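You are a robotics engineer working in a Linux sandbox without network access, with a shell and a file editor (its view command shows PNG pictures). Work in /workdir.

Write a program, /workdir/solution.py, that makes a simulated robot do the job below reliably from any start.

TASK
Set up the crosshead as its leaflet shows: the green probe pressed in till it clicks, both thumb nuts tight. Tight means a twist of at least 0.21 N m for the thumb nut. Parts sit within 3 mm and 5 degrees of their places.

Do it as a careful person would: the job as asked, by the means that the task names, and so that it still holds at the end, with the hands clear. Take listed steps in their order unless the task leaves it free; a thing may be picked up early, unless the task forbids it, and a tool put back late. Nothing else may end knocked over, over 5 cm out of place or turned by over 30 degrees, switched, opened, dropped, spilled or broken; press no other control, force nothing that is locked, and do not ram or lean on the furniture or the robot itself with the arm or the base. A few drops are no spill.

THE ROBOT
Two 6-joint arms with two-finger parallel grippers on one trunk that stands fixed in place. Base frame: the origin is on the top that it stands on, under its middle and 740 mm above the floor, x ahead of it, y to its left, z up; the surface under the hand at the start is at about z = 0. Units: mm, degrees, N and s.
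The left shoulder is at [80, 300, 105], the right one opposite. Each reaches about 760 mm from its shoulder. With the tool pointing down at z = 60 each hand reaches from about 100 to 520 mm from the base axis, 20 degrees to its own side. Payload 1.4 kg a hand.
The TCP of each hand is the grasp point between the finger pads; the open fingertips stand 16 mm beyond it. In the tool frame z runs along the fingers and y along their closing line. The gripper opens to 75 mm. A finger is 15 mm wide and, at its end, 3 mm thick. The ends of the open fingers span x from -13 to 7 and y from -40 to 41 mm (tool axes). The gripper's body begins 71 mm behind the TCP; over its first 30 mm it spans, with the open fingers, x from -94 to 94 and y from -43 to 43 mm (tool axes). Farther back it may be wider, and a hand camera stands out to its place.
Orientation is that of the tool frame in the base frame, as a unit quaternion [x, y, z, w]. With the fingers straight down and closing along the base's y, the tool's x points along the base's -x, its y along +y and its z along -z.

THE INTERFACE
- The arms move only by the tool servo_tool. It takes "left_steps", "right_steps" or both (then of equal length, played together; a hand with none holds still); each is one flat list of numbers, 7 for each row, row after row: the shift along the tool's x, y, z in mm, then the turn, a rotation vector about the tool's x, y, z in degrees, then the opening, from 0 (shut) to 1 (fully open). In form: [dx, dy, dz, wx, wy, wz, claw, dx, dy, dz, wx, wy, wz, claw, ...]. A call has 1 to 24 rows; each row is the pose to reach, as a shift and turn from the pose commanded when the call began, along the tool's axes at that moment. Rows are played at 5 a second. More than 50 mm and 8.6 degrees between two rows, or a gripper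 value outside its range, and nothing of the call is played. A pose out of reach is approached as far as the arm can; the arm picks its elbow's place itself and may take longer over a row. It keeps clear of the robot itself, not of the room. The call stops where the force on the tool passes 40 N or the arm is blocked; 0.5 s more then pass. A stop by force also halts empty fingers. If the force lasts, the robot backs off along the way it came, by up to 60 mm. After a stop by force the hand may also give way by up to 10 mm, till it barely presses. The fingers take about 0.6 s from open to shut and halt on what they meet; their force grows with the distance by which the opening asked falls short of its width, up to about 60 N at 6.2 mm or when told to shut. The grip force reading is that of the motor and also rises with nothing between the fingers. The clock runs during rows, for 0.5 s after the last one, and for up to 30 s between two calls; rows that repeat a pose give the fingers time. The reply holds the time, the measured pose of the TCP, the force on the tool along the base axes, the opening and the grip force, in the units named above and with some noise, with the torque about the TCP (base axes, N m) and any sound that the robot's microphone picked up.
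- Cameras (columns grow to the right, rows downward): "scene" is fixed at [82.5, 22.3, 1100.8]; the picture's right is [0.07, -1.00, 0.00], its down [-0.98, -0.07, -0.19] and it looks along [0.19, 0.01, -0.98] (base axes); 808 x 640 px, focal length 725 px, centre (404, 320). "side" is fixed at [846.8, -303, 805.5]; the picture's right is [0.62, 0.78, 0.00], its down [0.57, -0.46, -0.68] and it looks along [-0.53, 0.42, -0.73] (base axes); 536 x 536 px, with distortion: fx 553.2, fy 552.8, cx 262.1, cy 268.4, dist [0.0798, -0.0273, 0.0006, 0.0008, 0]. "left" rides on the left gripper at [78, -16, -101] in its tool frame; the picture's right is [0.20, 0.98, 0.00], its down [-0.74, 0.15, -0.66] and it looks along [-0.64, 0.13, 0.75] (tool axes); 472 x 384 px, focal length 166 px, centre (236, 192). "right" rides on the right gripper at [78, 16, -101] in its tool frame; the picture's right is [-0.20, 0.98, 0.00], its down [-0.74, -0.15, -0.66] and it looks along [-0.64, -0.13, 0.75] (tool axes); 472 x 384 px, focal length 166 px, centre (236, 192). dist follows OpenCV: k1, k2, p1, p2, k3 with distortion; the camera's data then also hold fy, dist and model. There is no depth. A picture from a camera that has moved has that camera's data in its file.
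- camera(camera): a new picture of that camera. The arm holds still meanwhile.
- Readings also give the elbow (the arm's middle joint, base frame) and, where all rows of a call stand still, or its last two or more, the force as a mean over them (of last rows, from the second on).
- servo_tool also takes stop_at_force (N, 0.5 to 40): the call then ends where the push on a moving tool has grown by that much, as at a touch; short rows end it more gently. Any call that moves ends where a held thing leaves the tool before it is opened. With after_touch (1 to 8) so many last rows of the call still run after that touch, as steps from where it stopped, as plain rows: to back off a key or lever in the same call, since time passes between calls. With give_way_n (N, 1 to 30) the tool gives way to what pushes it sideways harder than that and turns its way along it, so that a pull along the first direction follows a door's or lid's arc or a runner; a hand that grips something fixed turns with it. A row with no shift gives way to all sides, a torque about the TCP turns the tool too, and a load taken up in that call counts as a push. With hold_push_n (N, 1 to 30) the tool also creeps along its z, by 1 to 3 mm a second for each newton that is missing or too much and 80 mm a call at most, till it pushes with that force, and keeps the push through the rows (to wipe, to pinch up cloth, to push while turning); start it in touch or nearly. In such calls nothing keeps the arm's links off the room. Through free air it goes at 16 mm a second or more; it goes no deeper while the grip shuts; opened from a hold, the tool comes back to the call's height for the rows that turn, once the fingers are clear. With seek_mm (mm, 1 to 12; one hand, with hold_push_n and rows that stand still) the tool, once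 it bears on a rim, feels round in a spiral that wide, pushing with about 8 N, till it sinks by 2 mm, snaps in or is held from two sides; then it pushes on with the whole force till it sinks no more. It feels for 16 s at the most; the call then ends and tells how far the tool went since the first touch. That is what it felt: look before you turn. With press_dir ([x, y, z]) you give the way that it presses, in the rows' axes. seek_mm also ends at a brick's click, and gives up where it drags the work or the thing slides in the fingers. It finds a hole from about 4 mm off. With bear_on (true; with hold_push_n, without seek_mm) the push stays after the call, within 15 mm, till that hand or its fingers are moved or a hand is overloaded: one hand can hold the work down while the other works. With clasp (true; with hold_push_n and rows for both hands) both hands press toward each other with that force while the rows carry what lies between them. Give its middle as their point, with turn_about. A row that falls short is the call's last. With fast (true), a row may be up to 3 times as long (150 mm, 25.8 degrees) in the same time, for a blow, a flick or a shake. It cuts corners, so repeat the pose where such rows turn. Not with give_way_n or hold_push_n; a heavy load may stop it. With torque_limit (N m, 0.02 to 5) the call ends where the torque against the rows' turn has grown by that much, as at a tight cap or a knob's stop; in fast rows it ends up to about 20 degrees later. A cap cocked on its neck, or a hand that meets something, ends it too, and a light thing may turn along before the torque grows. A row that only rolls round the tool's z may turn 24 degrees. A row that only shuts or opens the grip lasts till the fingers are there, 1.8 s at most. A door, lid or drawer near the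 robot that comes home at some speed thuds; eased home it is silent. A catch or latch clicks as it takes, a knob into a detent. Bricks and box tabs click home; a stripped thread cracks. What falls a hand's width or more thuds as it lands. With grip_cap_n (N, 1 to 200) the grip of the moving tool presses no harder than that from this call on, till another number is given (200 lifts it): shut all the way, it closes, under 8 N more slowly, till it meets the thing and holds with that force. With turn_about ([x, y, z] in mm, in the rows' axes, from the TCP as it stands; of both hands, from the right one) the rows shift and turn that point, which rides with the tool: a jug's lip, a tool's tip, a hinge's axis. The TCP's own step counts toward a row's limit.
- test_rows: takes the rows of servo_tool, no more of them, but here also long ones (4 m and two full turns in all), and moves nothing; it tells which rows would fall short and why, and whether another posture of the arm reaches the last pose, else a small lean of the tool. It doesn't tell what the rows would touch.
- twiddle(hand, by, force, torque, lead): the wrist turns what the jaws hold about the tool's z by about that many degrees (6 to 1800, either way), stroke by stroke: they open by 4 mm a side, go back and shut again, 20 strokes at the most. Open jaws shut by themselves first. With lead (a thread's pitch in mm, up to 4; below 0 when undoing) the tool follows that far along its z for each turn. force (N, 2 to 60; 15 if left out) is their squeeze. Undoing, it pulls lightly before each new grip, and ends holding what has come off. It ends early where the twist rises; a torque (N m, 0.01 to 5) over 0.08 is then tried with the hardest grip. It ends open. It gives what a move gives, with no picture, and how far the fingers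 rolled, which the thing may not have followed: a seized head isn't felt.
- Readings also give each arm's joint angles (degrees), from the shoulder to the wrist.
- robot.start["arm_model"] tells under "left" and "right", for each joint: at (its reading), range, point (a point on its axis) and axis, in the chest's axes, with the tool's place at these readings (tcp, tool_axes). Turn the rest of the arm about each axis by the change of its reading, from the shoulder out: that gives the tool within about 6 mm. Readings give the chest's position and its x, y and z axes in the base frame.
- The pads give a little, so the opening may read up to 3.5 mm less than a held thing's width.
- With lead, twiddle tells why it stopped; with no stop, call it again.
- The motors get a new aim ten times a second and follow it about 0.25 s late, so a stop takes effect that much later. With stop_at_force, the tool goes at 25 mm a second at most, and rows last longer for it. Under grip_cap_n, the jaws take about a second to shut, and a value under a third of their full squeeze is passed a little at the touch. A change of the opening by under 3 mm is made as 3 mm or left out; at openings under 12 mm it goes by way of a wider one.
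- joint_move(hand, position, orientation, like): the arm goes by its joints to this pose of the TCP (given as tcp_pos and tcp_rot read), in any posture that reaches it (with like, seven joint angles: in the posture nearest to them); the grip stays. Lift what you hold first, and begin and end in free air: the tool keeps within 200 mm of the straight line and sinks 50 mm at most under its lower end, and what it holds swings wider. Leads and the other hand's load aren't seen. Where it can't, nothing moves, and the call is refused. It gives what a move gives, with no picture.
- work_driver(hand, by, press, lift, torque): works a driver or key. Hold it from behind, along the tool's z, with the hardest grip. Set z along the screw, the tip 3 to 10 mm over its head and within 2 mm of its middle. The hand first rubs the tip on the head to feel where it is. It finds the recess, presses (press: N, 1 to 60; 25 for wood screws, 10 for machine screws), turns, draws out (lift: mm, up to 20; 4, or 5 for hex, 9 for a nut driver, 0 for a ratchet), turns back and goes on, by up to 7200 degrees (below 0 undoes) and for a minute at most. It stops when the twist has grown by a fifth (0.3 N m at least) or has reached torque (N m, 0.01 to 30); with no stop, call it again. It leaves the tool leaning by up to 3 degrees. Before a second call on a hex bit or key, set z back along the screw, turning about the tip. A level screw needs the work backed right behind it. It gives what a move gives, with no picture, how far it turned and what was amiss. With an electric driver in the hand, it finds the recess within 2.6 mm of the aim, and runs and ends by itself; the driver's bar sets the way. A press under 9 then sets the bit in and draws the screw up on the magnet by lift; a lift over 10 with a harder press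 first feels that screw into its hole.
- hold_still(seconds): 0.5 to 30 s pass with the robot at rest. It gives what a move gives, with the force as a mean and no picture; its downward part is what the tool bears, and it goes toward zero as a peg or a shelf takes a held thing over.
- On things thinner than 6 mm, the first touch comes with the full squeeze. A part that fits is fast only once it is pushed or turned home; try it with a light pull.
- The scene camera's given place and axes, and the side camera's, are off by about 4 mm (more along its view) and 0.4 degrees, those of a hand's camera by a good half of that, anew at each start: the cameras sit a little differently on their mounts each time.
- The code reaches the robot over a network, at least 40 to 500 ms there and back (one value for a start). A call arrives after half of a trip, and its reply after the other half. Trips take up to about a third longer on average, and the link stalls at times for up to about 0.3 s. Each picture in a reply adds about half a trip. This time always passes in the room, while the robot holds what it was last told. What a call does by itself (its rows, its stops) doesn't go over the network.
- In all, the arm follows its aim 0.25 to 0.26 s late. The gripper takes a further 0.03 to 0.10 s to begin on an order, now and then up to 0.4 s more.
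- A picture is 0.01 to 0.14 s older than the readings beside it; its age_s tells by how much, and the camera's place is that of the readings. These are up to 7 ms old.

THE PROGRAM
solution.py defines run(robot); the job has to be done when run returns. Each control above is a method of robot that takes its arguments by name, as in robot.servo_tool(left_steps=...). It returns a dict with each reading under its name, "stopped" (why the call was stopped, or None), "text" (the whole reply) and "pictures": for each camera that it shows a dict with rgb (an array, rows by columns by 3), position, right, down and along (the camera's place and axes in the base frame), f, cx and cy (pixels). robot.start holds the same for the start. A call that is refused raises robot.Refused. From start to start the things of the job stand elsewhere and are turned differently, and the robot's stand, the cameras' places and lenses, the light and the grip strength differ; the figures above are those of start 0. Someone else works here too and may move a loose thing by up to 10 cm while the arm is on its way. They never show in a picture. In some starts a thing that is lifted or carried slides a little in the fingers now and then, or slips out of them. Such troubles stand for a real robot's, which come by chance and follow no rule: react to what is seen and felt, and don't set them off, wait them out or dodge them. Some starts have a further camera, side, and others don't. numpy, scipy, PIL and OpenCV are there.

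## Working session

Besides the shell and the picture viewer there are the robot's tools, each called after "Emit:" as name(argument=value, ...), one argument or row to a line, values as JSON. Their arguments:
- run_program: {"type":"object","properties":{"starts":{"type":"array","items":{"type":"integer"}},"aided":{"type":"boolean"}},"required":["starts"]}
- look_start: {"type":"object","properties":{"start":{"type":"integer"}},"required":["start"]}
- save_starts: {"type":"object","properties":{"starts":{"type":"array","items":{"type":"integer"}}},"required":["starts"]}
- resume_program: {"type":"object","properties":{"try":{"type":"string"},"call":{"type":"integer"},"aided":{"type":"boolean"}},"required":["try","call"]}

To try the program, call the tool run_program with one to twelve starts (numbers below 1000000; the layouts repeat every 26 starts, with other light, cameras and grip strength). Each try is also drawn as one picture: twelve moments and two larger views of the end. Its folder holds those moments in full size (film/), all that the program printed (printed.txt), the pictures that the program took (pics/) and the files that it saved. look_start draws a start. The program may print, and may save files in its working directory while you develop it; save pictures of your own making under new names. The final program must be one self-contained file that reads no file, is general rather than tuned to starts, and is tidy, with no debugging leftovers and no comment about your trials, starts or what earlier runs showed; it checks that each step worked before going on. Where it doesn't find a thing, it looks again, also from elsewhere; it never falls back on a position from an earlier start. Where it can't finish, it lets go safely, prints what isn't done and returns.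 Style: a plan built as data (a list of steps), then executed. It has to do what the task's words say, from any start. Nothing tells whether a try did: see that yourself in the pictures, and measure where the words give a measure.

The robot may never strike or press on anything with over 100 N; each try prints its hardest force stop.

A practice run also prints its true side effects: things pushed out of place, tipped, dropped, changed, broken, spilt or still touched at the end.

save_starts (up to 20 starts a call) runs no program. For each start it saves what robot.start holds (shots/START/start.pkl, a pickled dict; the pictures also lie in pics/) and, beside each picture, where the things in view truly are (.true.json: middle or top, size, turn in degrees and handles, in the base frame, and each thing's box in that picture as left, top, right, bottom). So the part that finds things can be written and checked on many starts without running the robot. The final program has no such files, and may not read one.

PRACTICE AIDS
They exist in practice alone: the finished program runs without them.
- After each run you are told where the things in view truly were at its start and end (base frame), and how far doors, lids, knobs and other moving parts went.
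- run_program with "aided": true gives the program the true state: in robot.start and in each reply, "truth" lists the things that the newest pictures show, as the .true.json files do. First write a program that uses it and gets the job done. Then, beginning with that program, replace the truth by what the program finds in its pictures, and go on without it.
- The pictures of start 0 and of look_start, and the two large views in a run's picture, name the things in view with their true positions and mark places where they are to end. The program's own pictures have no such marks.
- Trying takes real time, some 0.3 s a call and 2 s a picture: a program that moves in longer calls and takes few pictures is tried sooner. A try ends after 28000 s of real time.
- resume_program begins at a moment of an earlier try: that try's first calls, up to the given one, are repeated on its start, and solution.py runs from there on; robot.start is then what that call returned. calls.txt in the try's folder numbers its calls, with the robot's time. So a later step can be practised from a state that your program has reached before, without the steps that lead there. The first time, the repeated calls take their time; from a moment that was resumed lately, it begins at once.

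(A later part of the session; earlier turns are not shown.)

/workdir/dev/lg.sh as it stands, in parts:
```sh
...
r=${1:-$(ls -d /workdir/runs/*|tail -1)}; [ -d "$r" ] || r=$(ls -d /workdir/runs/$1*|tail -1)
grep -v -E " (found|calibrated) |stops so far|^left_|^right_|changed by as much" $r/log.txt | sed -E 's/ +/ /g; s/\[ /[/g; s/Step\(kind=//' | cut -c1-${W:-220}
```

Emit:
run_program(
  starts=[279,175,253,123,97,71,45,19,240,214,188,110],
)

```text
start 279: the program ran to its end; ended at 307 s after 157 calls; force stops 0; side effects: none; picture: runs/070_start279/film.png
truly, at the start (base frame, mm): flow sleeve middle [277.0, 608.0, 20.0], turned 95.0 degrees; brass guider middle [441.0, 282.0, 22.0], turned -78.0 degrees; melt ring middle [414.0, 410.0, 8.0], turned 46.0 degrees; die carrier middle [184.0, 351.0, 11.0], turned -156.0 degrees; nosed die middle [431.0, 495.0, 13.0], turned -80.0 degrees; clamp plate middle [318.0, 23.0, 5.0], turned 21.0 degrees; thrust collar middle [327.0, -120.0, 5.0], turned 97.0 degrees; thrust collar middle [480.0, 209.0, 5.0], turned 140.0 degrees; cartridge heater middle [499.0, -130.0, 29.0], turned -94.0 degrees; cartridge heater middle [408.0, 67.0, 29.0], turned -56.0 degrees; cartridge heater middle [226.0, 19.0, 29.0], turned 116.0 degrees; cartridge heater middle [439.0, 194.0, 29.0], turned 98.0 degrees; thumb nut middle [682.0, 22.0, 7.0], turned -31.0 degrees; thumb nut middle [565.0, -14.0, 7.0], turned -114.0 degrees; heat probe middle [470.0, 95.0, 45.0], turned -90.0 degrees; crosshead leaflet middle [653.0, 283.0, 133.0], turned -93.0 degrees
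truly, at the end (base frame, mm): flow sleeve middle [277.0, 608.0, 20.0], turned 95.0 degrees; brass guider middle [441.0, 282.0, 22.0], turned -78.0 degrees; melt ring middle [414.0, 410.0, 8.0], turned 46.0 degrees; die carrier middle [184.0, 351.0, 11.0], turned -156.0 degrees; nosed die middle [431.0, 495.0, 13.0], turned -80.0 degrees; clamp plate middle [318.0, 23.0, 5.0], turned 21.0 degrees; thrust collar middle [327.0, -120.0, 5.0], turned 97.0 degrees; thrust collar middle [480.0, 209.0, 5.0], turned 140.0 degrees; cartridge heater middle [499.0, -130.0, 29.0], turned -94.0 degrees; cartridge heater middle [408.0, 67.0, 29.0], turned -56.0 degrees; cartridge heater middle [226.0, 19.0, 29.0], turned 116.0 degrees; cartridge heater middle [439.0, 194.0, 29.0], turned 98.0 degrees; thumb nut middle [145.0, 164.0, 7.0], turned 31.0 degrees; thumb nut middle [295.0, 401.0, 7.0], turned 20.0 degrees; heat probe middle [470.0, 95.0, 45.0], turned -90.0 degrees

start 175: the program ran to its end; ended at 229 s after 105 calls; force stops 0; side effects: none; picture: runs/070_start175/film.png
truly, at the start (base frame, mm): flow sleeve middle [277.0, 608.0, 20.0], turned 95.0 degrees; brass guider middle [441.0, 282.0, 22.0], turned -78.0 degrees; melt ring middle [414.0, 410.0, 8.0], turned 46.0 degrees; die carrier middle [184.0, 351.0, 11.0], turned -156.0 degrees; nosed die middle [431.0, 495.0, 13.0], turned -80.0 degrees; clamp plate middle [318.0, 23.0, 5.0], turned 21.0 degrees; thrust collar middle [327.0, -120.0, 5.0], turned 97.0 degrees; thrust collar middle [480.0, 209.0, 5.0], turned 140.0 degrees; cartridge heater middle [499.0, -130.0, 29.0], turned -94.0 degrees; cartridge heater middle [408.0, 67.0, 29.0], turned -56.0 degrees; cartridge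 heater middle [226.0, 19.0, 29.0], turned 116.0 degrees; cartridge heater middle [439.0, 194.0, 29.0], turned 98.0 degrees; thumb nut middle [682.0, 22.0, 7.0], turned -31.0 degrees; thumb nut middle [565.0, -14.0, 7.0], turned -114.0 degrees; heat probe middle [470.0, 95.0, 45.0], turned -90.0 degrees; crosshead leaflet middle [653.0, 283.0, 133.0], turned -93.0 degrees
truly, at the end (base frame, mm): flow sleeve middle [277.0, 608.0, 20.0], turned 95.0 degrees; brass guider middle [441.0, 282.0, 22.0], turned -78.0 degrees; melt ring middle [414.0, 410.0, 8.0], turned 46.0 degrees; die carrier middle [184.0, 351.0, 11.0], turned -156.0 degrees; nosed die middle [431.0, 495.0, 13.0], turned -80.0 degrees; clamp plate middle [318.0, 23.0, 5.0], turned 21.0 degrees; thrust collar middle [327.0, -120.0, 5.0], turned 97.0 degrees; thrust collar middle [480.0, 209.0, 5.0], turned 140.0 degrees; cartridge heater middle [499.0, -130.0, 29.0], turned -94.0 degrees; cartridge heater middle [408.0, 67.0, 29.0], turned -56.0 degrees; cartridge heater middle [226.0, 19.0, 29.0], turned 116.0 degrees; cartridge heater middle [439.0, 194.0, 29.0], turned 98.0 degrees; thumb nut middle [178.0, 89.0, 7.0], turned -44.0 degrees; thumb nut middle [177.0, 177.0, 7.0], turned -85.0 degrees; heat probe middle [470.0, 95.0, 45.0], turned -90.0 degrees

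start 253: the program ran to its end; ended at 205 s after 106 calls; force stops 0; side effects: none; picture: runs/070_start253/film.png
truly, at the start (base frame, mm): flow sleeve middle [277.0, 608.0, 20.0], turned 95.0 degrees; brass guider middle [441.0, 282.0, 22.0], turned -78.0 degrees; melt ring middle [414.0, 410.0, 8.0], turned 46.0 degrees; die carrier middle [184.0, 351.0, 11.0], turned -156.0 degrees; nosed die middle [431.0, 495.0, 13.0], turned -80.0 degrees; clamp plate middle [318.0, 23.0, 5.0], turned 21.0 degrees; thrust collar middle [327.0, -120.0, 5.0], turned 97.0 degrees; thrust collar middle [480.0, 209.0, 5.0], turned 140.0 degrees; cartridge heater middle [499.0, -130.0, 29.0], turned -94.0 degrees; cartridge heater middle [408.0, 67.0, 29.0], turned -56.0 degrees; cartridge heater middle [226.0, 19.0, 29.0], turned 116.0 degrees; cartridge heater middle [439.0, 194.0, 29.0], turned 98.0 degrees; thumb nut middle [682.0, 22.0, 7.0], turned -31.0 degrees; thumb nut middle [565.0, -14.0, 7.0], turned -114.0 degrees; heat probe middle [470.0, 95.0, 45.0], turned -90.0 degrees; crosshead leaflet middle [653.0, 283.0, 133.0], turned -93.0 degrees
truly, at the end (base frame, mm): flow sleeve middle [277.0, 608.0, 20.0], turned 95.0 degrees; brass guider middle [441.0, 282.0, 22.0], turned -78.0 degrees; melt ring middle [414.0, 410.0, 8.0], turned 46.0 degrees; die carrier middle [184.0, 351.0, 11.0], turned -156.0 degrees; nosed die middle [431.0, 495.0, 13.0], turned -80.0 degrees; clamp plate middle [318.0, 23.0, 5.0], turned 21.0 degrees; thrust collar middle [327.0, -120.0, 5.0], turned 97.0 degrees; thrust collar middle [480.0, 209.0, 5.0], turned 140.0 degrees; cartridge heater middle [499.0, -130.0, 29.0], turned -94.0 degrees;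 cartridge heater middle [408.0, 67.0, 29.0], turned -56.0 degrees; cartridge heater middle [226.0, 19.0, 29.0], turned 116.0 degrees; cartridge heater middle [439.0, 194.0, 29.0], turned 98.0 degrees; thumb nut middle [194.0, 239.0, 7.0], turned 3.0 degrees; thumb nut middle [166.0, 142.0, 7.0], turned -35.0 degrees; heat probe middle [470.0, 95.0, 45.0], turned -90.0 degrees

start 123: the program ran to its end; ended at 218 s after 96 calls; force stops 0; side effects: none; picture: runs/070_start123/film.png
truly, at the start (base frame, mm): flow sleeve middle [277.0, 608.0, 20.0], turned 95.0 degrees; brass guider middle [441.0, 282.0, 22.0], turned -78.0 degrees; melt ring middle [414.0, 410.0, 8.0], turned 46.0 degrees; die carrier middle [184.0, 351.0, 11.0], turned -156.0 degrees; nosed die middle [431.0, 495.0, 13.0], turned -80.0 degrees; clamp plate middle [318.0, 23.0, 5.0], turned 21.0 degrees; thrust collar middle [327.0, -120.0, 5.0], turned 97.0 degrees; thrust collar middle [480.0, 209.0, 5.0], turned 140.0 degrees; cartridge heater middle [499.0, -130.0, 29.0], turned -94.0 degrees; cartridge heater middle [408.0, 67.0, 29.0], turned -56.0 degrees; cartridge heater middle [226.0, 19.0, 29.0], turned 116.0 degrees; cartridge heater middle [439.0, 194.0, 29.0], turned 98.0 degrees; thumb nut middle [682.0, 22.0, 7.0], turned -31.0 degrees; thumb nut middle [565.0, -14.0, 7.0], turned -114.0 degrees; heat probe middle [470.0, 95.0, 45.0], turned -90.0 degrees; crosshead leaflet middle [653.0, 283.0, 133.0], turned -93.0 degrees
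truly, at the end (base frame, mm): flow sleeve middle [277.0, 608.0, 20.0], turned 95.0 degrees; brass guider middle [441.0, 282.0, 22.0], turned -78.0 degrees; melt ring middle [414.0, 410.0, 8.0], turned 46.0 degrees; die carrier middle [184.0, 351.0, 11.0], turned -156.0 degrees; nosed die middle [431.0, 495.0, 13.0], turned -80.0 degrees; clamp plate middle [318.0, 23.0, 5.0], turned 21.0 degrees; thrust collar middle [327.0, -120.0, 5.0], turned 97.0 degrees; thrust collar middle [480.0, 209.0, 5.0], turned 140.0 degrees; cartridge heater middle [499.0, -130.0, 29.0], turned -94.0 degrees; cartridge heater middle [408.0, 67.0, 29.0], turned -56.0 degrees; cartridge heater middle [226.0, 19.0, 29.0], turned 116.0 degrees; cartridge heater middle [439.0, 194.0, 29.0], turned 98.0 degrees; thumb nut middle [142.0, 187.0, 7.0], turned 55.0 degrees; thumb nut middle [577.0, -81.0, 7.0], turned -111.0 degrees; heat probe middle [470.0, 95.0, 45.0], turned -90.0 degrees

start 97: the program ran to its end; ended at 310 s after 135 calls; force stops 0; side effects: none; picture: runs/070_start97/film.png
truly, at the start (base frame, mm): flow sleeve middle [277.0, 608.0, 20.0], turned 95.0 degrees; brass guider middle [441.0, 282.0, 22.0], turned -78.0 degrees; melt ring middle [414.0, 410.0, 8.0], turned 46.0 degrees; die carrier middle [184.0, 351.0, 11.0], turned -156.0 degrees; nosed die middle [431.0, 495.0, 13.0], turned -80.0 degrees; clamp plate middle [318.0, 23.0, 5.0], turned 21.0 degrees; thrust collar middle [327.0, -120.0, 5.0], turned 97.0 degrees; thrust collar middle [480.0, 209.0, 5.0], turned 140.0 degrees; cartridge heater middle [499.0, -130.0, 29.0], turned -94.0 degrees; cartridge heater middle [408.0, 67.0, 29.0], turned -56.0 degrees; cartridge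 heater middle [226.0, 19.0, 29.0], turned 116.0 degrees; cartridge heater middle [439.0, 194.0, 29.0], turned 98.0 degrees; thumb nut middle [682.0, 22.0, 7.0], turned -31.0 degrees; thumb nut middle [565.0, -14.0, 7.0], turned -114.0 degrees; heat probe middle [470.0, 95.0, 45.0], turned -90.0 degrees; crosshead leaflet middle [653.0, 283.0, 133.0], turned -93.0 degrees
truly, at the end (base frame, mm): flow sleeve middle [277.0, 608.0, 20.0], turned 95.0 degrees; brass guider middle [441.0, 282.0, 22.0], turned -78.0 degrees; melt ring middle [414.0, 410.0, 8.0], turned 46.0 degrees; die carrier middle [184.0, 351.0, 11.0], turned -156.0 degrees; nosed die middle [431.0, 495.0, 13.0], turned -80.0 degrees; clamp plate middle [318.0, 23.0, 5.0], turned 21.0 degrees; thrust collar middle [327.0, -120.0, 5.0], turned 97.0 degrees; thrust collar middle [480.0, 209.0, 5.0], turned 140.0 degrees; cartridge heater middle [499.0, -130.0, 29.0], turned -94.0 degrees; cartridge heater middle [408.0, 67.0, 29.0], turned -56.0 degrees; cartridge heater middle [226.0, 19.0, 29.0], turned 116.0 degrees; cartridge heater middle [439.0, 194.0, 29.0], turned 98.0 degrees; thumb nut middle [682.0, 22.0, 7.0], turned -31.0 degrees; thumb nut middle [290.0, 402.0, 7.0], turned -103.0 degrees; heat probe middle [470.0, 95.0, 45.0], turned -90.0 degrees

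start 71: the program ran to its end; ended at 164 s after 88 calls; force stops 0; side effects: none; picture: runs/070_start71/film.png
truly, at the start (base frame, mm): flow sleeve middle [277.0, 608.0, 20.0], turned 95.0 degrees; brass guider middle [441.0, 282.0, 22.0], turned -78.0 degrees; melt ring middle [414.0, 410.0, 8.0], turned 46.0 degrees; die carrier middle [184.0, 351.0, 11.0], turned -156.0 degrees; nosed die middle [431.0, 495.0, 13.0], turned -80.0 degrees; clamp plate middle [318.0, 23.0, 5.0], turned 21.0 degrees; thrust collar middle [327.0, -120.0, 5.0], turned 97.0 degrees; thrust collar middle [480.0, 209.0, 5.0], turned 140.0 degrees; cartridge heater middle [499.0, -130.0, 29.0], turned -94.0 degrees; cartridge heater middle [408.0, 67.0, 29.0], turned -56.0 degrees; cartridge heater middle [226.0, 19.0, 29.0], turned 116.0 degrees; cartridge heater middle [439.0, 194.0, 29.0], turned 98.0 degrees; thumb nut middle [682.0, 22.0, 7.0], turned -31.0 degrees; thumb nut middle [565.0, -14.0, 7.0], turned -114.0 degrees; heat probe middle [470.0, 95.0, 45.0], turned -90.0 degrees; crosshead leaflet middle [653.0, 283.0, 133.0], turned -93.0 degrees
truly, at the end (base frame, mm): flow sleeve middle [277.0, 608.0, 20.0], turned 95.0 degrees; brass guider middle [441.0, 282.0, 22.0], turned -78.0 degrees; melt ring middle [414.0, 410.0, 8.0], turned 46.0 degrees; die carrier middle [184.0, 351.0, 11.0], turned -156.0 degrees; nosed die middle [431.0, 495.0, 13.0], turned -80.0 degrees; clamp plate middle [318.0, 23.0, 5.0], turned 21.0 degrees; thrust collar middle [327.0, -120.0, 5.0], turned 97.0 degrees; thrust collar middle [480.0, 209.0, 5.0], turned 140.0 degrees; cartridge heater middle [499.0, -130.0, 29.0], turned -94.0 degrees; cartridge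 heater middle [408.0, 67.0, 29.0], turned -56.0 degrees; cartridge heater middle [226.0, 19.0, 29.0], turned 116.0 degrees; cartridge heater middle [439.0, 194.0, 29.0], turned 98.0 degrees; thumb nut middle [167.0, 92.0, 7.0], turned 16.0 degrees; thumb nut middle [285.0, 417.0, 7.0], turned -34.0 degrees; heat probe middle [470.0, 95.0, 45.0], turned -90.0 degrees

start 45: the program ran to its end; ended at 668 s after 248 calls; force stops 13, the hardest at 40 N; side effects: none; picture: runs/070_start45/film.png
truly, at the start (base frame, mm): flow sleeve middle [277.0, 608.0, 20.0], turned 95.0 degrees; brass guider middle [441.0, 282.0, 22.0], turned -78.0 degrees; melt ring middle [414.0, 410.0, 8.0], turned 46.0 degrees; die carrier middle [184.0, 351.0, 11.0], turned -156.0 degrees; nosed die middle [431.0, 495.0, 13.0], turned -80.0 degrees; clamp plate middle [318.0, 23.0, 5.0], turned 21.0 degrees; thrust collar middle [327.0, -120.0, 5.0], turned 97.0 degrees; thrust collar middle [480.0, 209.0, 5.0], turned 140.0 degrees; cartridge heater middle [499.0, -130.0, 29.0], turned -94.0 degrees; cartridge heater middle [408.0, 67.0, 29.0], turned -56.0 degrees; cartridge heater middle [226.0, 19.0, 29.0], turned 116.0 degrees; cartridge heater middle [439.0, 194.0, 29.0], turned 98.0 degrees; thumb nut middle [682.0, 22.0, 7.0], turned -31.0 degrees; thumb nut middle [565.0, -14.0, 7.0], turned -114.0 degrees; heat probe middle [470.0, 95.0, 45.0], turned -90.0 degrees; crosshead leaflet middle [653.0, 283.0, 133.0], turned -93.0 degrees
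truly, at the end (base frame, mm): flow sleeve middle [277.0, 608.0, 20.0], turned 95.0 degrees; brass guider middle [441.0, 282.0, 22.0], turned -78.0 degrees; melt ring middle [414.0, 410.0, 8.0], turned 46.0 degrees; die carrier middle [184.0, 351.0, 11.0], turned -156.0 degrees; nosed die middle [431.0, 495.0, 13.0], turned -80.0 degrees; clamp plate middle [318.0, 23.0, 5.0], turned 21.0 degrees; thrust collar middle [327.0, -120.0, 5.0], turned 97.0 degrees; thrust collar middle [480.0, 209.0, 5.0], turned 140.0 degrees; cartridge heater middle [499.0, -130.0, 29.0], turned -94.0 degrees; cartridge heater middle [408.0, 67.0, 29.0], turned -56.0 degrees; cartridge heater middle [226.0, 19.0, 29.0], turned 116.0 degrees; cartridge heater middle [439.0, 194.0, 29.0], turned 98.0 degrees; thumb nut middle [716.0, 46.0, 7.0], turned 178.0 degrees; thumb nut middle [169.0, 158.0, 7.0], turned -15.0 degrees; heat probe middle [470.0, 95.0, 45.0], turned -90.0 degrees

start 19: the program ran to its end; ended at 190 s after 86 calls; force stops 0; side effects: none; picture: runs/070_start19/film.png
truly, at the start (base frame, mm): flow sleeve middle [277.0, 608.0, 20.0], turned 95.0 degrees; brass guider middle [441.0, 282.0, 22.0], turned -78.0 degrees; melt ring middle [414.0, 410.0, 8.0], turned 46.0 degrees; die carrier middle [184.0, 351.0, 11.0], turned -156.0 degrees; nosed die middle [431.0, 495.0, 13.0], turned -80.0 degrees; clamp plate middle [318.0, 23.0, 5.0], turned 21.0 degrees; thrust collar middle [327.0, -120.0, 5.0], turned 97.0 degrees; thrust collar middle [480.0, 209.0, 5.0], turned 140.0 degrees; cartridge heater middle [499.0, -130.0, 29.0], turned -94.0 degrees; cartridge heater middle [408.0, 67.0, 29.0], turned -56.0 degrees; cartridge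 heater middle [226.0, 19.0, 29.0], turned 116.0 degrees; cartridge heater middle [439.0, 194.0, 29.0], turned 98.0 degrees; thumb nut middle [682.0, 22.0, 7.0], turned -31.0 degrees; thumb nut middle [565.0, -14.0, 7.0], turned -114.0 degrees; heat probe middle [470.0, 95.0, 45.0], turned -90.0 degrees; crosshead leaflet middle [653.0, 283.0, 133.0], turned -93.0 degrees
truly, at the end (base frame, mm): flow sleeve middle [277.0, 608.0, 20.0], turned 95.0 degrees; brass guider middle [441.0, 282.0, 22.0], turned -78.0 degrees; melt ring middle [414.0, 410.0, 8.0], turned 46.0 degrees; die carrier middle [184.0, 351.0, 11.0], turned -156.0 degrees; nosed die middle [431.0, 495.0, 13.0], turned -80.0 degrees; clamp plate middle [318.0, 23.0, 5.0], turned 21.0 degrees; thrust collar middle [327.0, -120.0, 5.0], turned 97.0 degrees; thrust collar middle [480.0, 209.0, 5.0], turned 140.0 degrees; cartridge heater middle [499.0, -130.0, 29.0], turned -94.0 degrees; cartridge heater middle [408.0, 67.0, 29.0], turned -56.0 degrees; cartridge heater middle [226.0, 19.0, 29.0], turned 116.0 degrees; cartridge heater middle [439.0, 194.0, 29.0], turned 98.0 degrees; thumb nut middle [192.0, 217.0, 7.0], turned 34.0 degrees; thumb nut middle [161.0, 145.0, 7.0], turned -24.0 degrees; heat probe middle [470.0, 95.0, 45.0], turned -90.0 degrees

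start 240: the program ran to its end; ended at 643 s after 226 calls; force stops 0; side effects: none; picture: runs/070_start240/film.png
truly, at the start (base frame, mm): flow sleeve middle [278.0, -59.0, 20.0], turned 22.0 degrees; brass guider middle [164.0, -105.0, 22.0], turned -130.0 degrees; melt ring middle [413.0, -1.0, 8.0], turned 141.0 degrees; die carrier middle [379.0, 172.0, 11.0], turned 48.0 degrees; nosed die middle [346.0, 58.0, 13.0], turned 62.0 degrees; clamp plate middle [259.0, -361.0, 5.0], turned 22.0 degrees; thrust collar middle [386.0, -341.0, 5.0], turned -93.0 degrees; thrust collar middle [497.0, -43.0, 5.0], turned -73.0 degrees; cartridge heater middle [462.0, -250.0, 29.0], turned -135.0 degrees; cartridge heater middle [487.0, -122.0, 29.0], turned -105.0 degrees; cartridge heater middle [660.0, -359.0, 29.0], turned -143.0 degrees; cartridge heater middle [386.0, -406.0, 29.0], turned 83.0 degrees; thumb nut middle [759.0, -179.0, 7.0], turned -142.0 degrees; thumb nut middle [719.0, -416.0, 7.0], turned 29.0 degrees; heat probe middle [548.0, -166.0, 45.0], turned -45.0 degrees; tooling clipboard middle [244.0, 392.0, 6.0], turned -38.0 degrees
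truly, at the end (base frame, mm): flow sleeve middle [278.0, -59.0, 20.0], turned 22.0 degrees; brass guider middle [164.0, -105.0, 22.0], turned -130.0 degrees; melt ring middle [413.0, -1.0, 8.0], turned 141.0 degrees; die carrier middle [379.0, 172.0, 11.0], turned 48.0 degrees; nosed die middle [346.0, 58.0, 13.0], turned 62.0 degrees; clamp plate middle [259.0, -361.0, 5.0], turned 22.0 degrees; thrust collar middle [386.0, -341.0, 5.0], turned -93.0 degrees; thrust collar middle [497.0, -43.0, 5.0], turned -73.0 degrees; cartridge heater middle [462.0, -250.0, 29.0], turned -135.0 degrees; cartridge heater middle [487.0, -122.0, 29.0], turned -105.0 degrees; cartridge heater middle [660.0, -359.0, 29.0], turned -143.0 degrees; cartridge heater middle [386.0, -406.0, 29.0], turned 83.0 degrees; thumb nut middle [750.0, -182.0, 7.0], turned -151.0 degrees; thumb nut middle [246.0, -273.0, 7.0], turned 82.0 degrees; heat probe middle [548.0, -166.0, 45.0], turned -45.0 degrees

start 214: the program ran to its end; ended at 611 s after 205 calls; force stops 0; side effects: none; picture: runs/070_start214/film.png
truly, at the start (base frame, mm): flow sleeve middle [278.0, -59.0, 20.0], turned 22.0 degrees; brass guider middle [164.0, -105.0, 22.0], turned -130.0 degrees; melt ring middle [413.0, -1.0, 8.0], turned 141.0 degrees; die carrier middle [379.0, 172.0, 11.0], turned 48.0 degrees; nosed die middle [346.0, 58.0, 13.0], turned 62.0 degrees; clamp plate middle [259.0, -361.0, 5.0], turned 22.0 degrees; thrust collar middle [386.0, -341.0, 5.0], turned -93.0 degrees; thrust collar middle [497.0, -43.0, 5.0], turned -73.0 degrees; cartridge heater middle [462.0, -250.0, 29.0], turned -135.0 degrees; cartridge heater middle [487.0, -122.0, 29.0], turned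 -105.0 degrees; cartridge heater middle [660.0, -359.0, 29.0], turned -143.0 degrees; cartridge heater middle [386.0, -406.0, 29.0], turned 83.0 degrees; thumb nut middle [759.0, -179.0, 7.0], turned -142.0 degrees; thumb nut middle [719.0, -416.0, 7.0], turned 29.0 degrees; heat probe middle [548.0, -166.0, 45.0], turned -45.0 degrees; tooling clipboard middle [244.0, 392.0, 6.0], turned -38.0 degrees
truly, at the end (base frame, mm): flow sleeve middle [278.0, -59.0, 20.0], turned 22.0 degrees; brass guider middle [164.0, -105.0, 22.0], turned -130.0 degrees; melt ring middle [413.0, -1.0, 8.0], turned 141.0 degrees; die carrier middle [379.0, 172.0, 11.0], turned 48.0 degrees; nosed die middle [346.0, 58.0, 13.0], turned 62.0 degrees; clamp plate middle [259.0, -361.0, 5.0], turned 22.0 degrees; thrust collar middle [386.0, -341.0, 5.0], turned -93.0 degrees; thrust collar middle [497.0, -43.0, 5.0], turned -73.0 degrees; cartridge heater middle [462.0, -250.0, 29.0], turned -135.0 degrees; cartridge heater middle [487.0, -122.0, 29.0], turned -105.0 degrees; cartridge heater middle [660.0, -359.0, 29.0], turned -143.0 degrees; cartridge heater middle [386.0, -406.0, 29.0], turned 83.0 degrees; thumb nut middle [253.0, -260.0, 7.0], turned -151.0 degrees; thumb nut middle [494.0, -352.0, 7.0], turned 23.0 degrees; heat probe middle [548.0, -166.0, 45.0], turned -45.0 degrees

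start 188: the program ran to its end; ended at 625 s after 197 calls; force stops 0; side effects: none; picture: runs/070_start188/film.png
truly, at the start (base frame, mm): flow sleeve middle [278.0, -59.0, 20.0], turned 22.0 degrees; brass guider middle [164.0, -105.0, 22.0], turned -130.0 degrees; melt ring middle [413.0, -1.0, 8.0], turned 141.0 degrees; die carrier middle [379.0, 172.0, 11.0], turned 48.0 degrees; nosed die middle [346.0, 58.0, 13.0], turned 62.0 degrees; clamp plate middle [259.0, -361.0, 5.0], turned 22.0 degrees; thrust collar middle [386.0, -341.0, 5.0], turned -93.0 degrees; thrust collar middle [497.0, -43.0, 5.0], turned -73.0 degrees; cartridge heater middle [462.0, -250.0, 29.0], turned -135.0 degrees; cartridge heater middle [487.0, -122.0, 29.0], turned -105.0 degrees; cartridge heater middle [660.0, -359.0, 29.0], turned -143.0 degrees; cartridge heater middle [386.0, -406.0, 29.0], turned 83.0 degrees; thumb nut middle [759.0, -179.0, 7.0], turned -142.0 degrees; thumb nut middle [719.0, -416.0, 7.0], turned 29.0 degrees; heat probe middle [548.0, -166.0, 45.0], turned -45.0 degrees; tooling clipboard middle [244.0, 392.0, 6.0], turned -38.0 degrees
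truly, at the end (base frame, mm): flow sleeve middle [278.0, -59.0, 20.0], turned 22.0 degrees; brass guider middle [164.0, -105.0, 22.0], turned -130.0 degrees; melt ring middle [413.0, -1.0, 8.0], turned 141.0 degrees; die carrier middle [379.0, 172.0, 11.0], turned 48.0 degrees; nosed die middle [346.0, 58.0, 13.0], turned 62.0 degrees; clamp plate middle [259.0, -361.0, 5.0], turned 22.0 degrees; thrust collar middle [386.0, -341.0, 5.0], turned -93.0 degrees; thrust collar middle [497.0, -43.0, 5.0], turned -73.0 degrees; cartridge heater middle [462.0, -250.0, 29.0], turned -135.0 degrees; cartridge heater middle [487.0, -122.0, 29.0], turned -105.0 degrees; cartridge heater middle [660.0, -359.0, 29.0], turned -143.0 degrees; cartridge heater middle [386.0, -406.0, 29.0], turned 83.0 degrees; thumb nut middle [247.0, -262.0, 7.0], turned -138.0 degrees; thumb nut middle [493.0, -355.0, 7.0], turned 44.0 degrees; heat probe middle [548.0, -166.0, 45.0], turned -45.0 degrees

start 110: the program ran to its end; ended at 517 s after 177 calls; force stops 0; side effects: none; picture: runs/070_start110/film.png
truly, at the start (base frame, mm): flow sleeve middle [278.0, -59.0, 20.0], turned 22.0 degrees; brass guider middle [164.0, -105.0, 22.0], turned -130.0 degrees; melt ring middle [413.0, -1.0, 8.0], turned 141.0 degrees; die carrier middle [379.0, 172.0, 11.0], turned 48.0 degrees; nosed die middle [346.0, 58.0, 13.0], turned 62.0 degrees; clamp plate middle [259.0, -361.0, 5.0], turned 22.0 degrees; thrust collar middle [386.0, -341.0, 5.0], turned -93.0 degrees; thrust collar middle [497.0, -43.0, 5.0], turned -73.0 degrees; cartridge heater middle [462.0, -250.0, 29.0], turned -135.0 degrees; cartridge heater middle [487.0, -122.0, 29.0], turned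 -105.0 degrees; cartridge heater middle [660.0, -359.0, 29.0], turned -143.0 degrees; cartridge heater middle [386.0, -406.0, 29.0], turned 83.0 degrees; thumb nut middle [759.0, -179.0, 7.0], turned -142.0 degrees; thumb nut middle [719.0, -416.0, 7.0], turned 29.0 degrees; heat probe middle [548.0, -166.0, 45.0], turned -45.0 degrees; tooling clipboard middle [244.0, 392.0, 6.0], turned -38.0 degrees
truly, at the end (base frame, mm): flow sleeve middle [278.0, -59.0, 20.0], turned 22.0 degrees; brass guider middle [164.0, -105.0, 22.0], turned -130.0 degrees; melt ring middle [413.0, -1.0, 8.0], turned 141.0 degrees; die carrier middle [379.0, 172.0, 11.0], turned 48.0 degrees; nosed die middle [346.0, 58.0, 13.0], turned 62.0 degrees; clamp plate middle [259.0, -361.0, 5.0], turned 22.0 degrees; thrust collar middle [386.0, -341.0, 5.0], turned -93.0 degrees; thrust collar middle [497.0, -43.0, 5.0], turned -73.0 degrees; cartridge heater middle [462.0, -250.0, 29.0], turned -135.0 degrees; cartridge heater middle [487.0, -122.0, 29.0], turned -105.0 degrees; cartridge heater middle [660.0, -359.0, 29.0], turned -143.0 degrees; cartridge heater middle [386.0, -406.0, 29.0], turned 83.0 degrees; thumb nut middle [254.0, -272.0, 7.0], turned -78.0 degrees; thumb nut middle [523.0, -330.0, 7.0], turned 22.0 degrees; heat probe middle [548.0, -166.0, 45.0], turned -45.0 degrees
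```

```bash
cd /workdir; for s in 45 97; do echo "=== $s"; grep -v -E " (found|calibrated|swept|option|examined|anchored|unsteady) |locate block|STATE" runs/070_start$s/log.txt | sed -E 's/ +/ /g' | awk '/NUTS/{p=1} p' | cut -c1-190; done
```

```text
=== 45
46 t104 NUTS ([558.0, -26.0], 568) ([675.0, 10.0], 680)
46 t104 hold nut left 7.75 tilt 45 [3.89 0. 9.39] -80 -10 bank -0.00
48 t109 #19 locate nut agree 0.96 n 66
48 t109 sighted nut [552.9 -25.86 0.23] [553.09 -26.12 0. ] 0.93 [553.06 -26.07 0.05] 0.93
50 t111 #20 locate nut agree 0.97 n 76
50 t111 sighted nut [554.1 -27.78 0.08] [554.13 -27.92 0.01] 0.94 [554. -27.58 0.15] 0.96
56 t116 at grasp [ 1.45 0.36 0.97 -0.05 -0.06 0.03] [ 1.8 -1. 0.5]
57 t118 shut 28.40 55.10 [ 1.15 -0.89 0.91 0.14 0.2 -0.1 ] [-0.41 0.27 -0.31]
59 t119 #21 grip nut agree 0.63 n 75
61 t119 set down [160. 150. 0.] 20.00 [3.48]
64 t126 #22 grip nut agree 0.56 n 78
64 t126 #23 slid nut agree 0.79 n 78
70 t134 NUT DOWN 1
70 t134 NUTS ([675.0, 10.0], 680)
70 t134 hold nut right 19.47 tilt 53 [5.03 0. 9.86] 20 bank 0.17
75 t151 #24 locate nut agree 0.92 n 62
75 t151 sighted nut [672.81 9.17 1.33] [675.44 9.63 0.01] 0.95 [674.99 9.5 0.24] 0.95
79 t157 #25 locate nut agree 0.77 n 78
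79 t157 sighted nut [673.43 8.2 0.01] [673.56 8.22 0.01] 0.78 [673.45 8.2 0.02] 0.77
87 t165 at grasp [-1.72 0.44 -1.85 -0.09 0.08 -0.09] [-6.6 -3.2 0.6]
88 t166 shut 0.00 43.00 [-6.12 1.22 -2.82 -0.42 -0.61 -0.18] [0.17 0.23 0.39]
88 t166 TROUBLE the fingers missed the nut
101 t211 STOPPED stopped in row 18 (right hand): the force on the tool passed its limit at 40 N (the readings are from after the stop); the commanded pose is now the measured one
101 t211 TROUBLE the right arm fell short: stopped in row 18 (right hand): the force on the tool passed its limit at 40 N (the readings are from after the stop); the commanded pose is now th
113 t250 STOPPED stopped in row 20 (right hand): the force on the tool passed its limit at 40 N (the readings are from after the stop); the commanded pose is now the measured one
113 t250 TROUBLE the right arm fell short: stopped in row 20 (right hand): the force on the tool passed its limit at 40 N (the readings are from after the stop); the commanded pose is now th
125 t288 STOPPED stopped in row 16 (right hand): the force on the tool passed its limit at 40 N (the readings are from after the stop); the commanded pose is now the measured one
125 t288 TROUBLE the right arm fell short: stopped in row 16 (right hand): the force on the tool passed its limit at 40 N (the readings are from after the stop); the commanded pose is now th
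137 t327 STOPPED stopped in row 18 (right hand): the force on the tool passed its limit at 40 N (the readings are from after the stop); the commanded pose is now the measured one
137 t327 TROUBLE the right arm fell short: stopped in row 18 (right hand): the force on the tool passed its limit at 40 N (the readings are from after the stop); the commanded pose is now th
149 t364 STOPPED stopped in row 18 (right hand): the force on the tool passed its limit at 40 N (the readings are from after the stop); the commanded pose is now the measured one
149 t364 TROUBLE the right arm fell short: stopped in row 18 (right hand): the force on the tool passed its limit at 40 N (the readings are from after the stop); the commanded pose is now th
161 t401 STOPPED stopped in row 18 (right hand): the force on the tool passed its limit at 40 N (the readings are from after the stop); the commanded pose is now the measured one
161 t401 TROUBLE the right arm fell short: stopped in row 18 (right hand): the force on the tool passed its limit at 40 N (the readings are from after the stop); the commanded pose is now th
173 t438 STOPPED stopped in row 19 (right hand): the force on the tool passed its limit at 40 N (the readings are from after the stop); the commanded pose is now the measured one
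173 t438 TROUBLE the right arm fell short: stopped in row 19 (right hand): the force on the tool passed its limit at 40 N (the readings are from after the stop); the commanded pose is now th
185 t475 STOPPED stopped in row 17 (right hand): the force on the tool passed its limit at 40 N (the readings are from after the stop); the commanded pose is now the measured one
185 t475 TROUBLE the right arm fell short: stopped in row 17 (right hand): the force on the tool passed its limit at 40 N (the readings are from after the stop); the commanded pose is now th
197 t509 STOPPED stopped in row 10 (right hand): the force on the tool passed its limit at 40 N (the readings are from after the stop); the commanded pose is now the measured one
197 t509 TROUBLE the right arm fell short: stopped in row 10 (right hand): the force on the tool passed its limit at 40 N (the readings are from after the stop); the commanded pose is now th
209 t547 STOPPED stopped in row 19 (right hand): the force on the tool passed its limit at 40 N (the readings are from after the stop); the commanded pose is now the measured one
209 t547 TROUBLE the right arm fell short: stopped in row 19 (right hand): the force on the tool passed its limit at 40 N (the readings are from after the stop); the commanded pose is now th
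221 t584 STOPPED stopped in row 18 (right hand): the force on the tool passed its limit at 40 N (the readings are from after the stop); the commanded pose is now the measured one
221 t584 TROUBLE the right arm fell short: stopped in row 18 (right hand): the force on the tool passed its limit at 40 N (the readings are from after the stop); the commanded pose is now th
233 t623 STOPPED stopped in row 19 (right hand): the force on the tool passed its limit at 40 N (the readings are from after the stop); the commanded pose is now the measured one
233 t623 TROUBLE the right arm fell short: stopped in row 19 (right hand): the force on the tool passed its limit at 40 N (the readings are from after the stop); the commanded pose is now th
245 t661 STOPPED stopped in row 18 (right hand): the force on the tool passed its limit at 40 N (the readings are from after the stop); the commanded pose is now the measured one
245 t661 TROUBLE the right arm fell short: stopped in row 18 (right hand): the force on the tool passed its limit at 40 N (the readings are from after the stop); the commanded pose is now th
245 t661 RESULT the right arm fell short: stopped in row 18 (right hand): the force on the tool passed its limit at 40 N (the readings are from after the stop); the commanded pose is now the
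248 t668 END real 774
=== 97
36 t84 NUTS ([561.0, -22.0], 573) ([677.0, 15.0], 679)
36 t84 hold nut left 12.95 tilt 45 [3.89 0. 9.39] -80 -10 bank 0.00
38 t88 #14 locate nut agree 0.94 n 66
38 t88 sighted nut [560.27 -18.79 -1.25] [559.15 -17.01 -0.02] 0.95 [559.79 -18.01 -0.7 ] 0.94
40 t90 #15 locate nut agree 0.92 n 76
40 t90 sighted nut [558.73 -18.67 -0.03] [558.6 -18.5 -0. ] 0.89 [558.74 -18.71 -0.1 ] 0.87
43 t93 at grasp [ 0.7 -0.09 -0.06 0.16 0.22 -0.07] [-3.3 2.6 0.1]
44 t95 shut 28.20 56.10 [1.04 0.35 0.65 0.14 0.19 0.08] [ 1.77 -0.56 1.07]
46 t96 #16 grip nut agree 0.77 n 70
47 t96 set down [160. 90. 0.] -120.00 [2.91]
50 t104 #17 grip nut agree 0.80 n 80
56 t111 NUT DOWN 1
56 t111 NUTS ([677.0, 15.0], 679)
56 t111 hold nut right 19.12 tilt 53 [5.03 0. 9.86] 20 bank 0.17
62 t130 #18 locate nut agree 0.96 n 64
62 t130 sighted nut [675.95 19.11 1.63] [678.66 20.54 0.02] 0.95 [677.93 20.15 0.5 ] 0.95
64 t132 #19 locate nut agree 0.22 n 81
64 t132 #20 locate nut agree 0.37 n 79
64 t132 TROUBLE the nut is not where it was seen
110 t275 NUTS ([163.0, 86.0], 237)
110 t275 NUTS ([163.0, 86.0], 237)
110 t275 hold nut left 4.91 tilt 15 [-0.32 0. 6.92] -50 -10 bank 0.00
112 t280 #21 locate nut agree 1.00 n 57
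112 t280 sighted nut [162.17 87.67 -0.38] [162.14 87.8 -0.01] 1.00 [162.17 87.77 -0.1 ] 1.00
114 t282 #22 locate nut agree 1.00 n 37
114 t282 sighted nut [161.21 88.56 0.97] [161.88 88.07 0.03] 1.00 [161.14 88.6 0.97] 1.00
117 t285 at grasp [-0.82 -0.27 0.14 -0.05 0.03 -0.09] [ 0.5 -1.2 0.9]
118 t286 shut 28.20 56.20 [ 0.25 0.49 1.01 -0.16 0.08 0.14] [-0.07 -0.94 0.45]
120 t287 #23 grip nut agree 0.91 n 55
121 t287 set down [280. 390. 0.] 0.00 [2.92]
124 t295 #24 grip nut agree 0.70 n 50
132 t303 NUT DOWN 2
132 t303 RESULT nuts 2
135 t310 END real 411
```

```bash
cd /workdir; for s in 279 175 253 123 71 19 240 214 188 110; do echo "=== $s"; grep -E "NUTS|hold nut|TROUBLE|MISJ|rake|shut|RESULT|STOPPED" runs/070_start$s/log.txt | sed -E 's/ +/ /g' | cut -c1-120; done
```

```text
=== 279
36 t85 NUTS ([668.0, 10.0], 674) ([551.0, -26.0], 563)
36 t85 hold nut left 20.25 tilt 45 [3.89 0. 9.39] -85 -10 bank -0.00
48 t102 shut 26.80 56.10 [-3.38 0.01 -2.43 -0.17 -0.03 -0.22] [-5.59 2.12 -0.53]
62 t119 NUTS ([668.0, 10.0], 674)
62 t119 hold nut right 19.34 tilt 53 [5.03 0. 9.86] 20 bank 0.17
78 t149 TROUBLE the right hand was held back
92 t189 NUTS ([669.0, 5.0], 676)
92 t189 NUTS ([669.0, 5.0], 676)
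92 t189 hold nut right 25.16 tilt 53 [ 4.03 0. 11.86] 25 bank 0.00
108 t212 shut 26.80 55.90 [-3.38 1.55 -1.73 -0.13 -0.42 -0.05] [0.32 0.25 0.41]
115 t218 STOPPED stopped in row 1 (right hand): the held thing left the tool; the commanded pose is now the measured one
115 t218 TROUBLE the nut slipped out of the fingers
129 t259 NUTS ([667.0, 5.0], 675)
129 t259 NUTS ([667.0, 5.0], 675)
129 t259 hold nut right 29.74 tilt 53 [5.03 0. 9.86] 0 bank 0.17
140 t275 shut 29.60 55.90 [ 1.45 -1.2 -1.15 0.33 0.28 -0.11] [0.88 0.45 0.26]
153 t297 RESULT nuts 2
=== 175
40 t113 NUTS ([697.0, 24.0], 694) ([580.0, -13.0], 594)
40 t113 hold nut right 8.57 tilt 30 [1.51 0. 8.25] 30 bank 0.00
57 t145 shut 28.30 55.60 [0.13 0. 0.92 0.06 0.01 0.09] [-0.86 -0.28 0.16]
73 t168 hold nut right 24.01 tilt 53 [5.03 0. 9.86] 15 bank 0.17
90 t195 shut 29.70 55.60 [ 0.43 -0.2 -1.05 0.3 0.04 -0.14] [-1.11 -0.7 0.43]
102 t219 RESULT nuts 2
=== 253
34 t78 NUTS ([560.0, -11.0], 578) ([678.0, 25.0], 676)
34 t78 hold nut left 12.94 tilt 50 [4.66 0. 9.71] -80 -10 bank 0.00
42 t88 shut 28.30 55.90 [-0.13 0.24 0.66 0.05 0.23 0.11] [-1.01 0.4 0.36]
56 t104 NUTS ([678.0, 25.0], 676)
56 t104 hold nut right 20.11 tilt 53 [5.03 0. 9.86] 15 bank 0.17
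63 t126 TROUBLE the nut is not where it was seen
75 t163 NUTS ([610.0, 34.0], 611)
75 t163 NUTS ([610.0, 34.0], 611)
75 t163 hold nut right 20.72 tilt 50 [4.66 0. 9.71] 60 65 bank 0.00
86 t178 shut 28.60 55.50 [ 2.18 0.07 1.13 -0.08 0.06 -0.04] [-0.22 -0.07 -0.02]
102 t196 RESULT nuts 2
=== 123
37 t93 NUTS ([556.0, -19.0], 570) ([672.0, 17.0], 674)
37 t93 hold nut left 16.48 tilt 43 [3.49 0. 9.22] -80 -10 bank -0.00
43 t103 TROUBLE the nut does not show as it should
63 t157 NUTS ([674.0, 12.0], 678) ([567.0, -87.0], 550)
63 t157 NUTS ([674.0, 12.0], 678) ([567.0, -87.0], 550)
63 t157 NUTS ([674.0, 12.0], 678)
63 t157 hold nut right 19.48 tilt 53 [5.03 0. 9.86] 15 bank 0.17
76 t180 shut 29.60 56.30 [ 2.37 0.22 1.42 -0.31 -0.23 -0.05] [0.67 0.33 0.38]
93 t209 RESULT nuts 2
=== 71
36 t86 NUTS ([678.0, 25.0], 676) ([561.0, -12.0], 578)
36 t86 hold nut left 14.13 tilt 43 [3.49 0. 9.22] -80 -10 bank 0.00
44 t98 shut 28.10 56.10 [ 0.86 -0.12 1.35 0.07 0.2 0.3 ] [ 0.21 -0.22 0.46]
56 t111 NUTS ([678.0, 25.0], 676)
56 t111 hold nut right 22.69 tilt 53 [5.03 0. 9.86] 15 bank 0.17
71 t136 shut 29.60 55.80 [ 0.79 -0.48 -1.07 0.11 0.33 -0.13] [-0.27 -0.22 0.49]
84 t155 RESULT nuts 2
=== 19
32 t85 NUTS ([565.0, -15.0], 580) ([682.0, 22.0], 681)
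32 t85 hold nut left 11.51 tilt 48 [4.28 0. 9.56] -85 -10 bank -0.00
43 t104 shut 26.90 55.90 [ 0.32 -1.3 0.76 -0.06 0.13 0.1 ] [-2.56 1.08 -0.15]
57 t125 NUTS ([682.0, 22.0], 681)
57 t125 hold nut right 21.35 tilt 53 [5.03 0. 9.86] 15 bank 0.17
67 t153 shut 29.70 56.00 [ 0.55 0.31 -0.93 0.09 -0.06 -0.03] [3.85 1.86 0.11]
83 t180 RESULT nuts 2
=== 240
32 t72 NUTS ([770.0, -175.0], 721) ([730.0, -411.0], 679)
32 t72 hold nut right 23.54 tilt 53 [5.03 0. 9.86] 0 bank 0.17
42 t94 shut 27.40 54.10 [-0.42 0.07 0.28 -0.39 0.1 0.07] [ 2.23 -0.72 0.51]
57 t113 rake right -156.93 [ 0.87 0.15 -0.46] [0.37 0.41 0.83]
62 t148 TROUBLE the nut is not where it was seen
105 t276 NUTS ([765.0, -175.0], 716)
105 t276 NUTS ([765.0, -175.0], 716)
105 t276 rake right -159.18 [ 0.88 0.24 -0.42] [0.22 0.58 0.78]
111 t299 TROUBLE the nut is not where it was seen
154 t420 NUTS ([764.0, -176.0], 715)
154 t420 NUTS ([764.0, -176.0], 715)
154 t420 rake right -178.63 [ 0.71 0.5 -0.5 ] [-0.41 -0.29 -0.87]
177 t493 NUTS ([757.0, -177.0], 708)
177 t493 rake right -153.12 [ 0.88 0.08 -0.46] [0.23 0.79 0.57]
183 t518 TROUBLE the nut is not where it was seen
199 t554 NUTS ([755.0, -177.0], 706)
199 t554 NUTS ([755.0, -177.0], 706)
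199 t554 rake right -155.99 [ 0.87 0.15 -0.46] [0.16 0.81 0.57]
203 t579 MISJUDGED [[ 5.73 nan nan nan 86.41 38.02]
203 t579 rake right -157.11 [ 0.69 0.55 -0.46] [-0.46 -0.15 -0.87]
223 t636 RESULT nuts 1
=== 214
32 t78 NUTS ([758.0, -188.0], 707) ([718.0, -424.0], 670)
32 t78 hold nut right 20.36 tilt 53 [5.03 0. 9.86] 0 bank 0.17
43 t102 shut 27.40 54.10 [-0.17 -0.27 1.66 0.12 -0.37 -0.1 ] [-0.91 0.02 0.32]
57 t122 rake right 179.88 [ 0.88 0.22 -0.42] [0.3 0.43 0.85]
73 t186 NUTS ([750.0, -190.0], 699)
73 t186 rake right -124.75 [ 0.83 0.13 -0.54] [0.44 0.42 0.79]
88 t251 NUTS ([743.0, -197.0], 691)
88 t251 rake right -156.31 [ 0.83 0.13 -0.54] [0.39 0.56 0.73]
108 t312 NUTS ([737.0, -200.0], 684)
108 t312 rake right 179.40 [ 0.84 0.05 -0.54] [0.37 0.67 0.65]
124 t378 NUTS ([719.0, -198.0], 667)
124 t378 rake right -152.56 [ 0.79 -0.02 -0.61] [0.48 0.63 0.61]
142 t438 NUTS ([713.0, -200.0], 661)
142 t438 rake right -154.60 [ 0.76 -0.08 -0.64] [0.56 0.58 0.59]
160 t500 NUTS ([709.0, -203.0], 656)
160 t500 rake right 178.01 [ 0.71 -0.02 -0.71] [0.67 0.32 0.66]
175 t561 NUTS ([692.0, -201.0], 640)
175 t561 hold nut right 27.88 tilt 50 [4.66 0. 9.71] 45 30 bank 0.00
188 t587 shut 28.30 54.00 [ 3.09 -0.78 2.44 -0.05 0.14 0.19] [-0.12 0.07 0. ]
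201 t602 RESULT nuts 2
=== 188
31 t76 NUTS ([764.0, -189.0], 712) ([723.0, -425.0], 674)
31 t76 hold nut right 20.32 tilt 50 [4.66 0. 9.71] -15 bank 0.17
42 t100 shut 29.70 53.50 [-0.54 -0.1 0.03 0.02 -0.1 -0.04] [-1.6 0.32 0.65]
54 t115 rake right 157.75 [ 0.88 0.14 -0.46] [0.32 0.56 0.77]
69 t177 NUTS ([759.0, -188.0], 708)
69 t177 rake right 179.90 [ 0.88 0.22 -0.42] [0.23 0.57 0.78]
87 t251 NUTS ([753.0, -189.0], 701)
87 t251 rake right -124.31 [ 0.83 0.13 -0.54] [0.44 0.42 0.79]
102 t317 NUTS ([741.0, -204.0], 688)
102 t317 rake right -177.50 [ 0.84 0.04 -0.54] [0.22 0.88 0.42]
118 t385 NUTS ([738.0, -204.0], 685)
118 t385 rake right -178.85 [ 0.86 0.12 -0.5 ] [0.29 0.69 0.66]
135 t453 NUTS ([733.0, -204.0], 680)
135 t453 rake right -152.92 [ 0.84 0.12 -0.54] [0.32 0.69 0.65]
151 t513 NUTS ([719.0, -212.0], 664)
151 t513 rake right -179.13 [ 0.79 -0.1 -0.61] [0.41 0.82 0.4 ]
168 t576 NUTS ([705.0, -212.0], 651)
168 t576 hold nut right 30.34 tilt 45 [ 0.39 0. 11.89] 40 bank -0.17
179 t602 shut 26.90 53.20 [-1.76 -1. -0.42 0.1 -0.2 -0.06] [-0.27 -0.08 0.89]
194 t618 RESULT nuts 2
=== 110
31 t79 NUTS ([757.0, -181.0], 707) ([715.0, -417.0], 665)
31 t79 hold nut right 20.39 tilt 53 [5.03 0. 9.86] 0 bank 0.17
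41 t104 shut 27.10 54.10 [-0.37 -0.06 -0.03 -0.05 -0.04 -0.08] [ 1.02 -0.46 0.62]
53 t124 rake right -156.59 [ 0.86 0.22 -0.46] [0.33 0.44 0.83]
69 t186 NUTS ([753.0, -183.0], 703)
69 t186 rake right -124.34 [ 0.83 0.14 -0.54] [0.44 0.42 0.79]
84 t248 NUTS ([747.0, -191.0], 696)
84 t248 rake right -152.85 [ 0.86 0.21 -0.46] [0.27 0.58 0.77]
104 t315 NUTS ([745.0, -192.0], 693)
104 t315 rake right -156.00 [ 0.83 0.13 -0.54] [0.45 0.42 0.79]
110 t346 MISJUDGED [[ 3.98 nan nan nan 85.45 66.83]
110 t346 rake right 176.82 [ 0.9 0.12 -0.42] [0.3 0.54 0.78]
129 t402 NUTS ([739.0, -193.0], 687)
129 t402 rake right -156.12 [ 0.86 0.13 -0.5 ] [0.35 0.56 0.75]
147 t463 NUTS ([727.0, -197.0], 675)
147 t463 hold nut right 22.56 tilt 53 [ 4.03 0. 11.86] -15 bank 0.17
159 t489 shut 29.00 53.70 [-0.26 -0.6 -0.26 0.02 0.07 -0.23] [0.95 0.15 1.48]
174 t509 RESULT nuts 2
```

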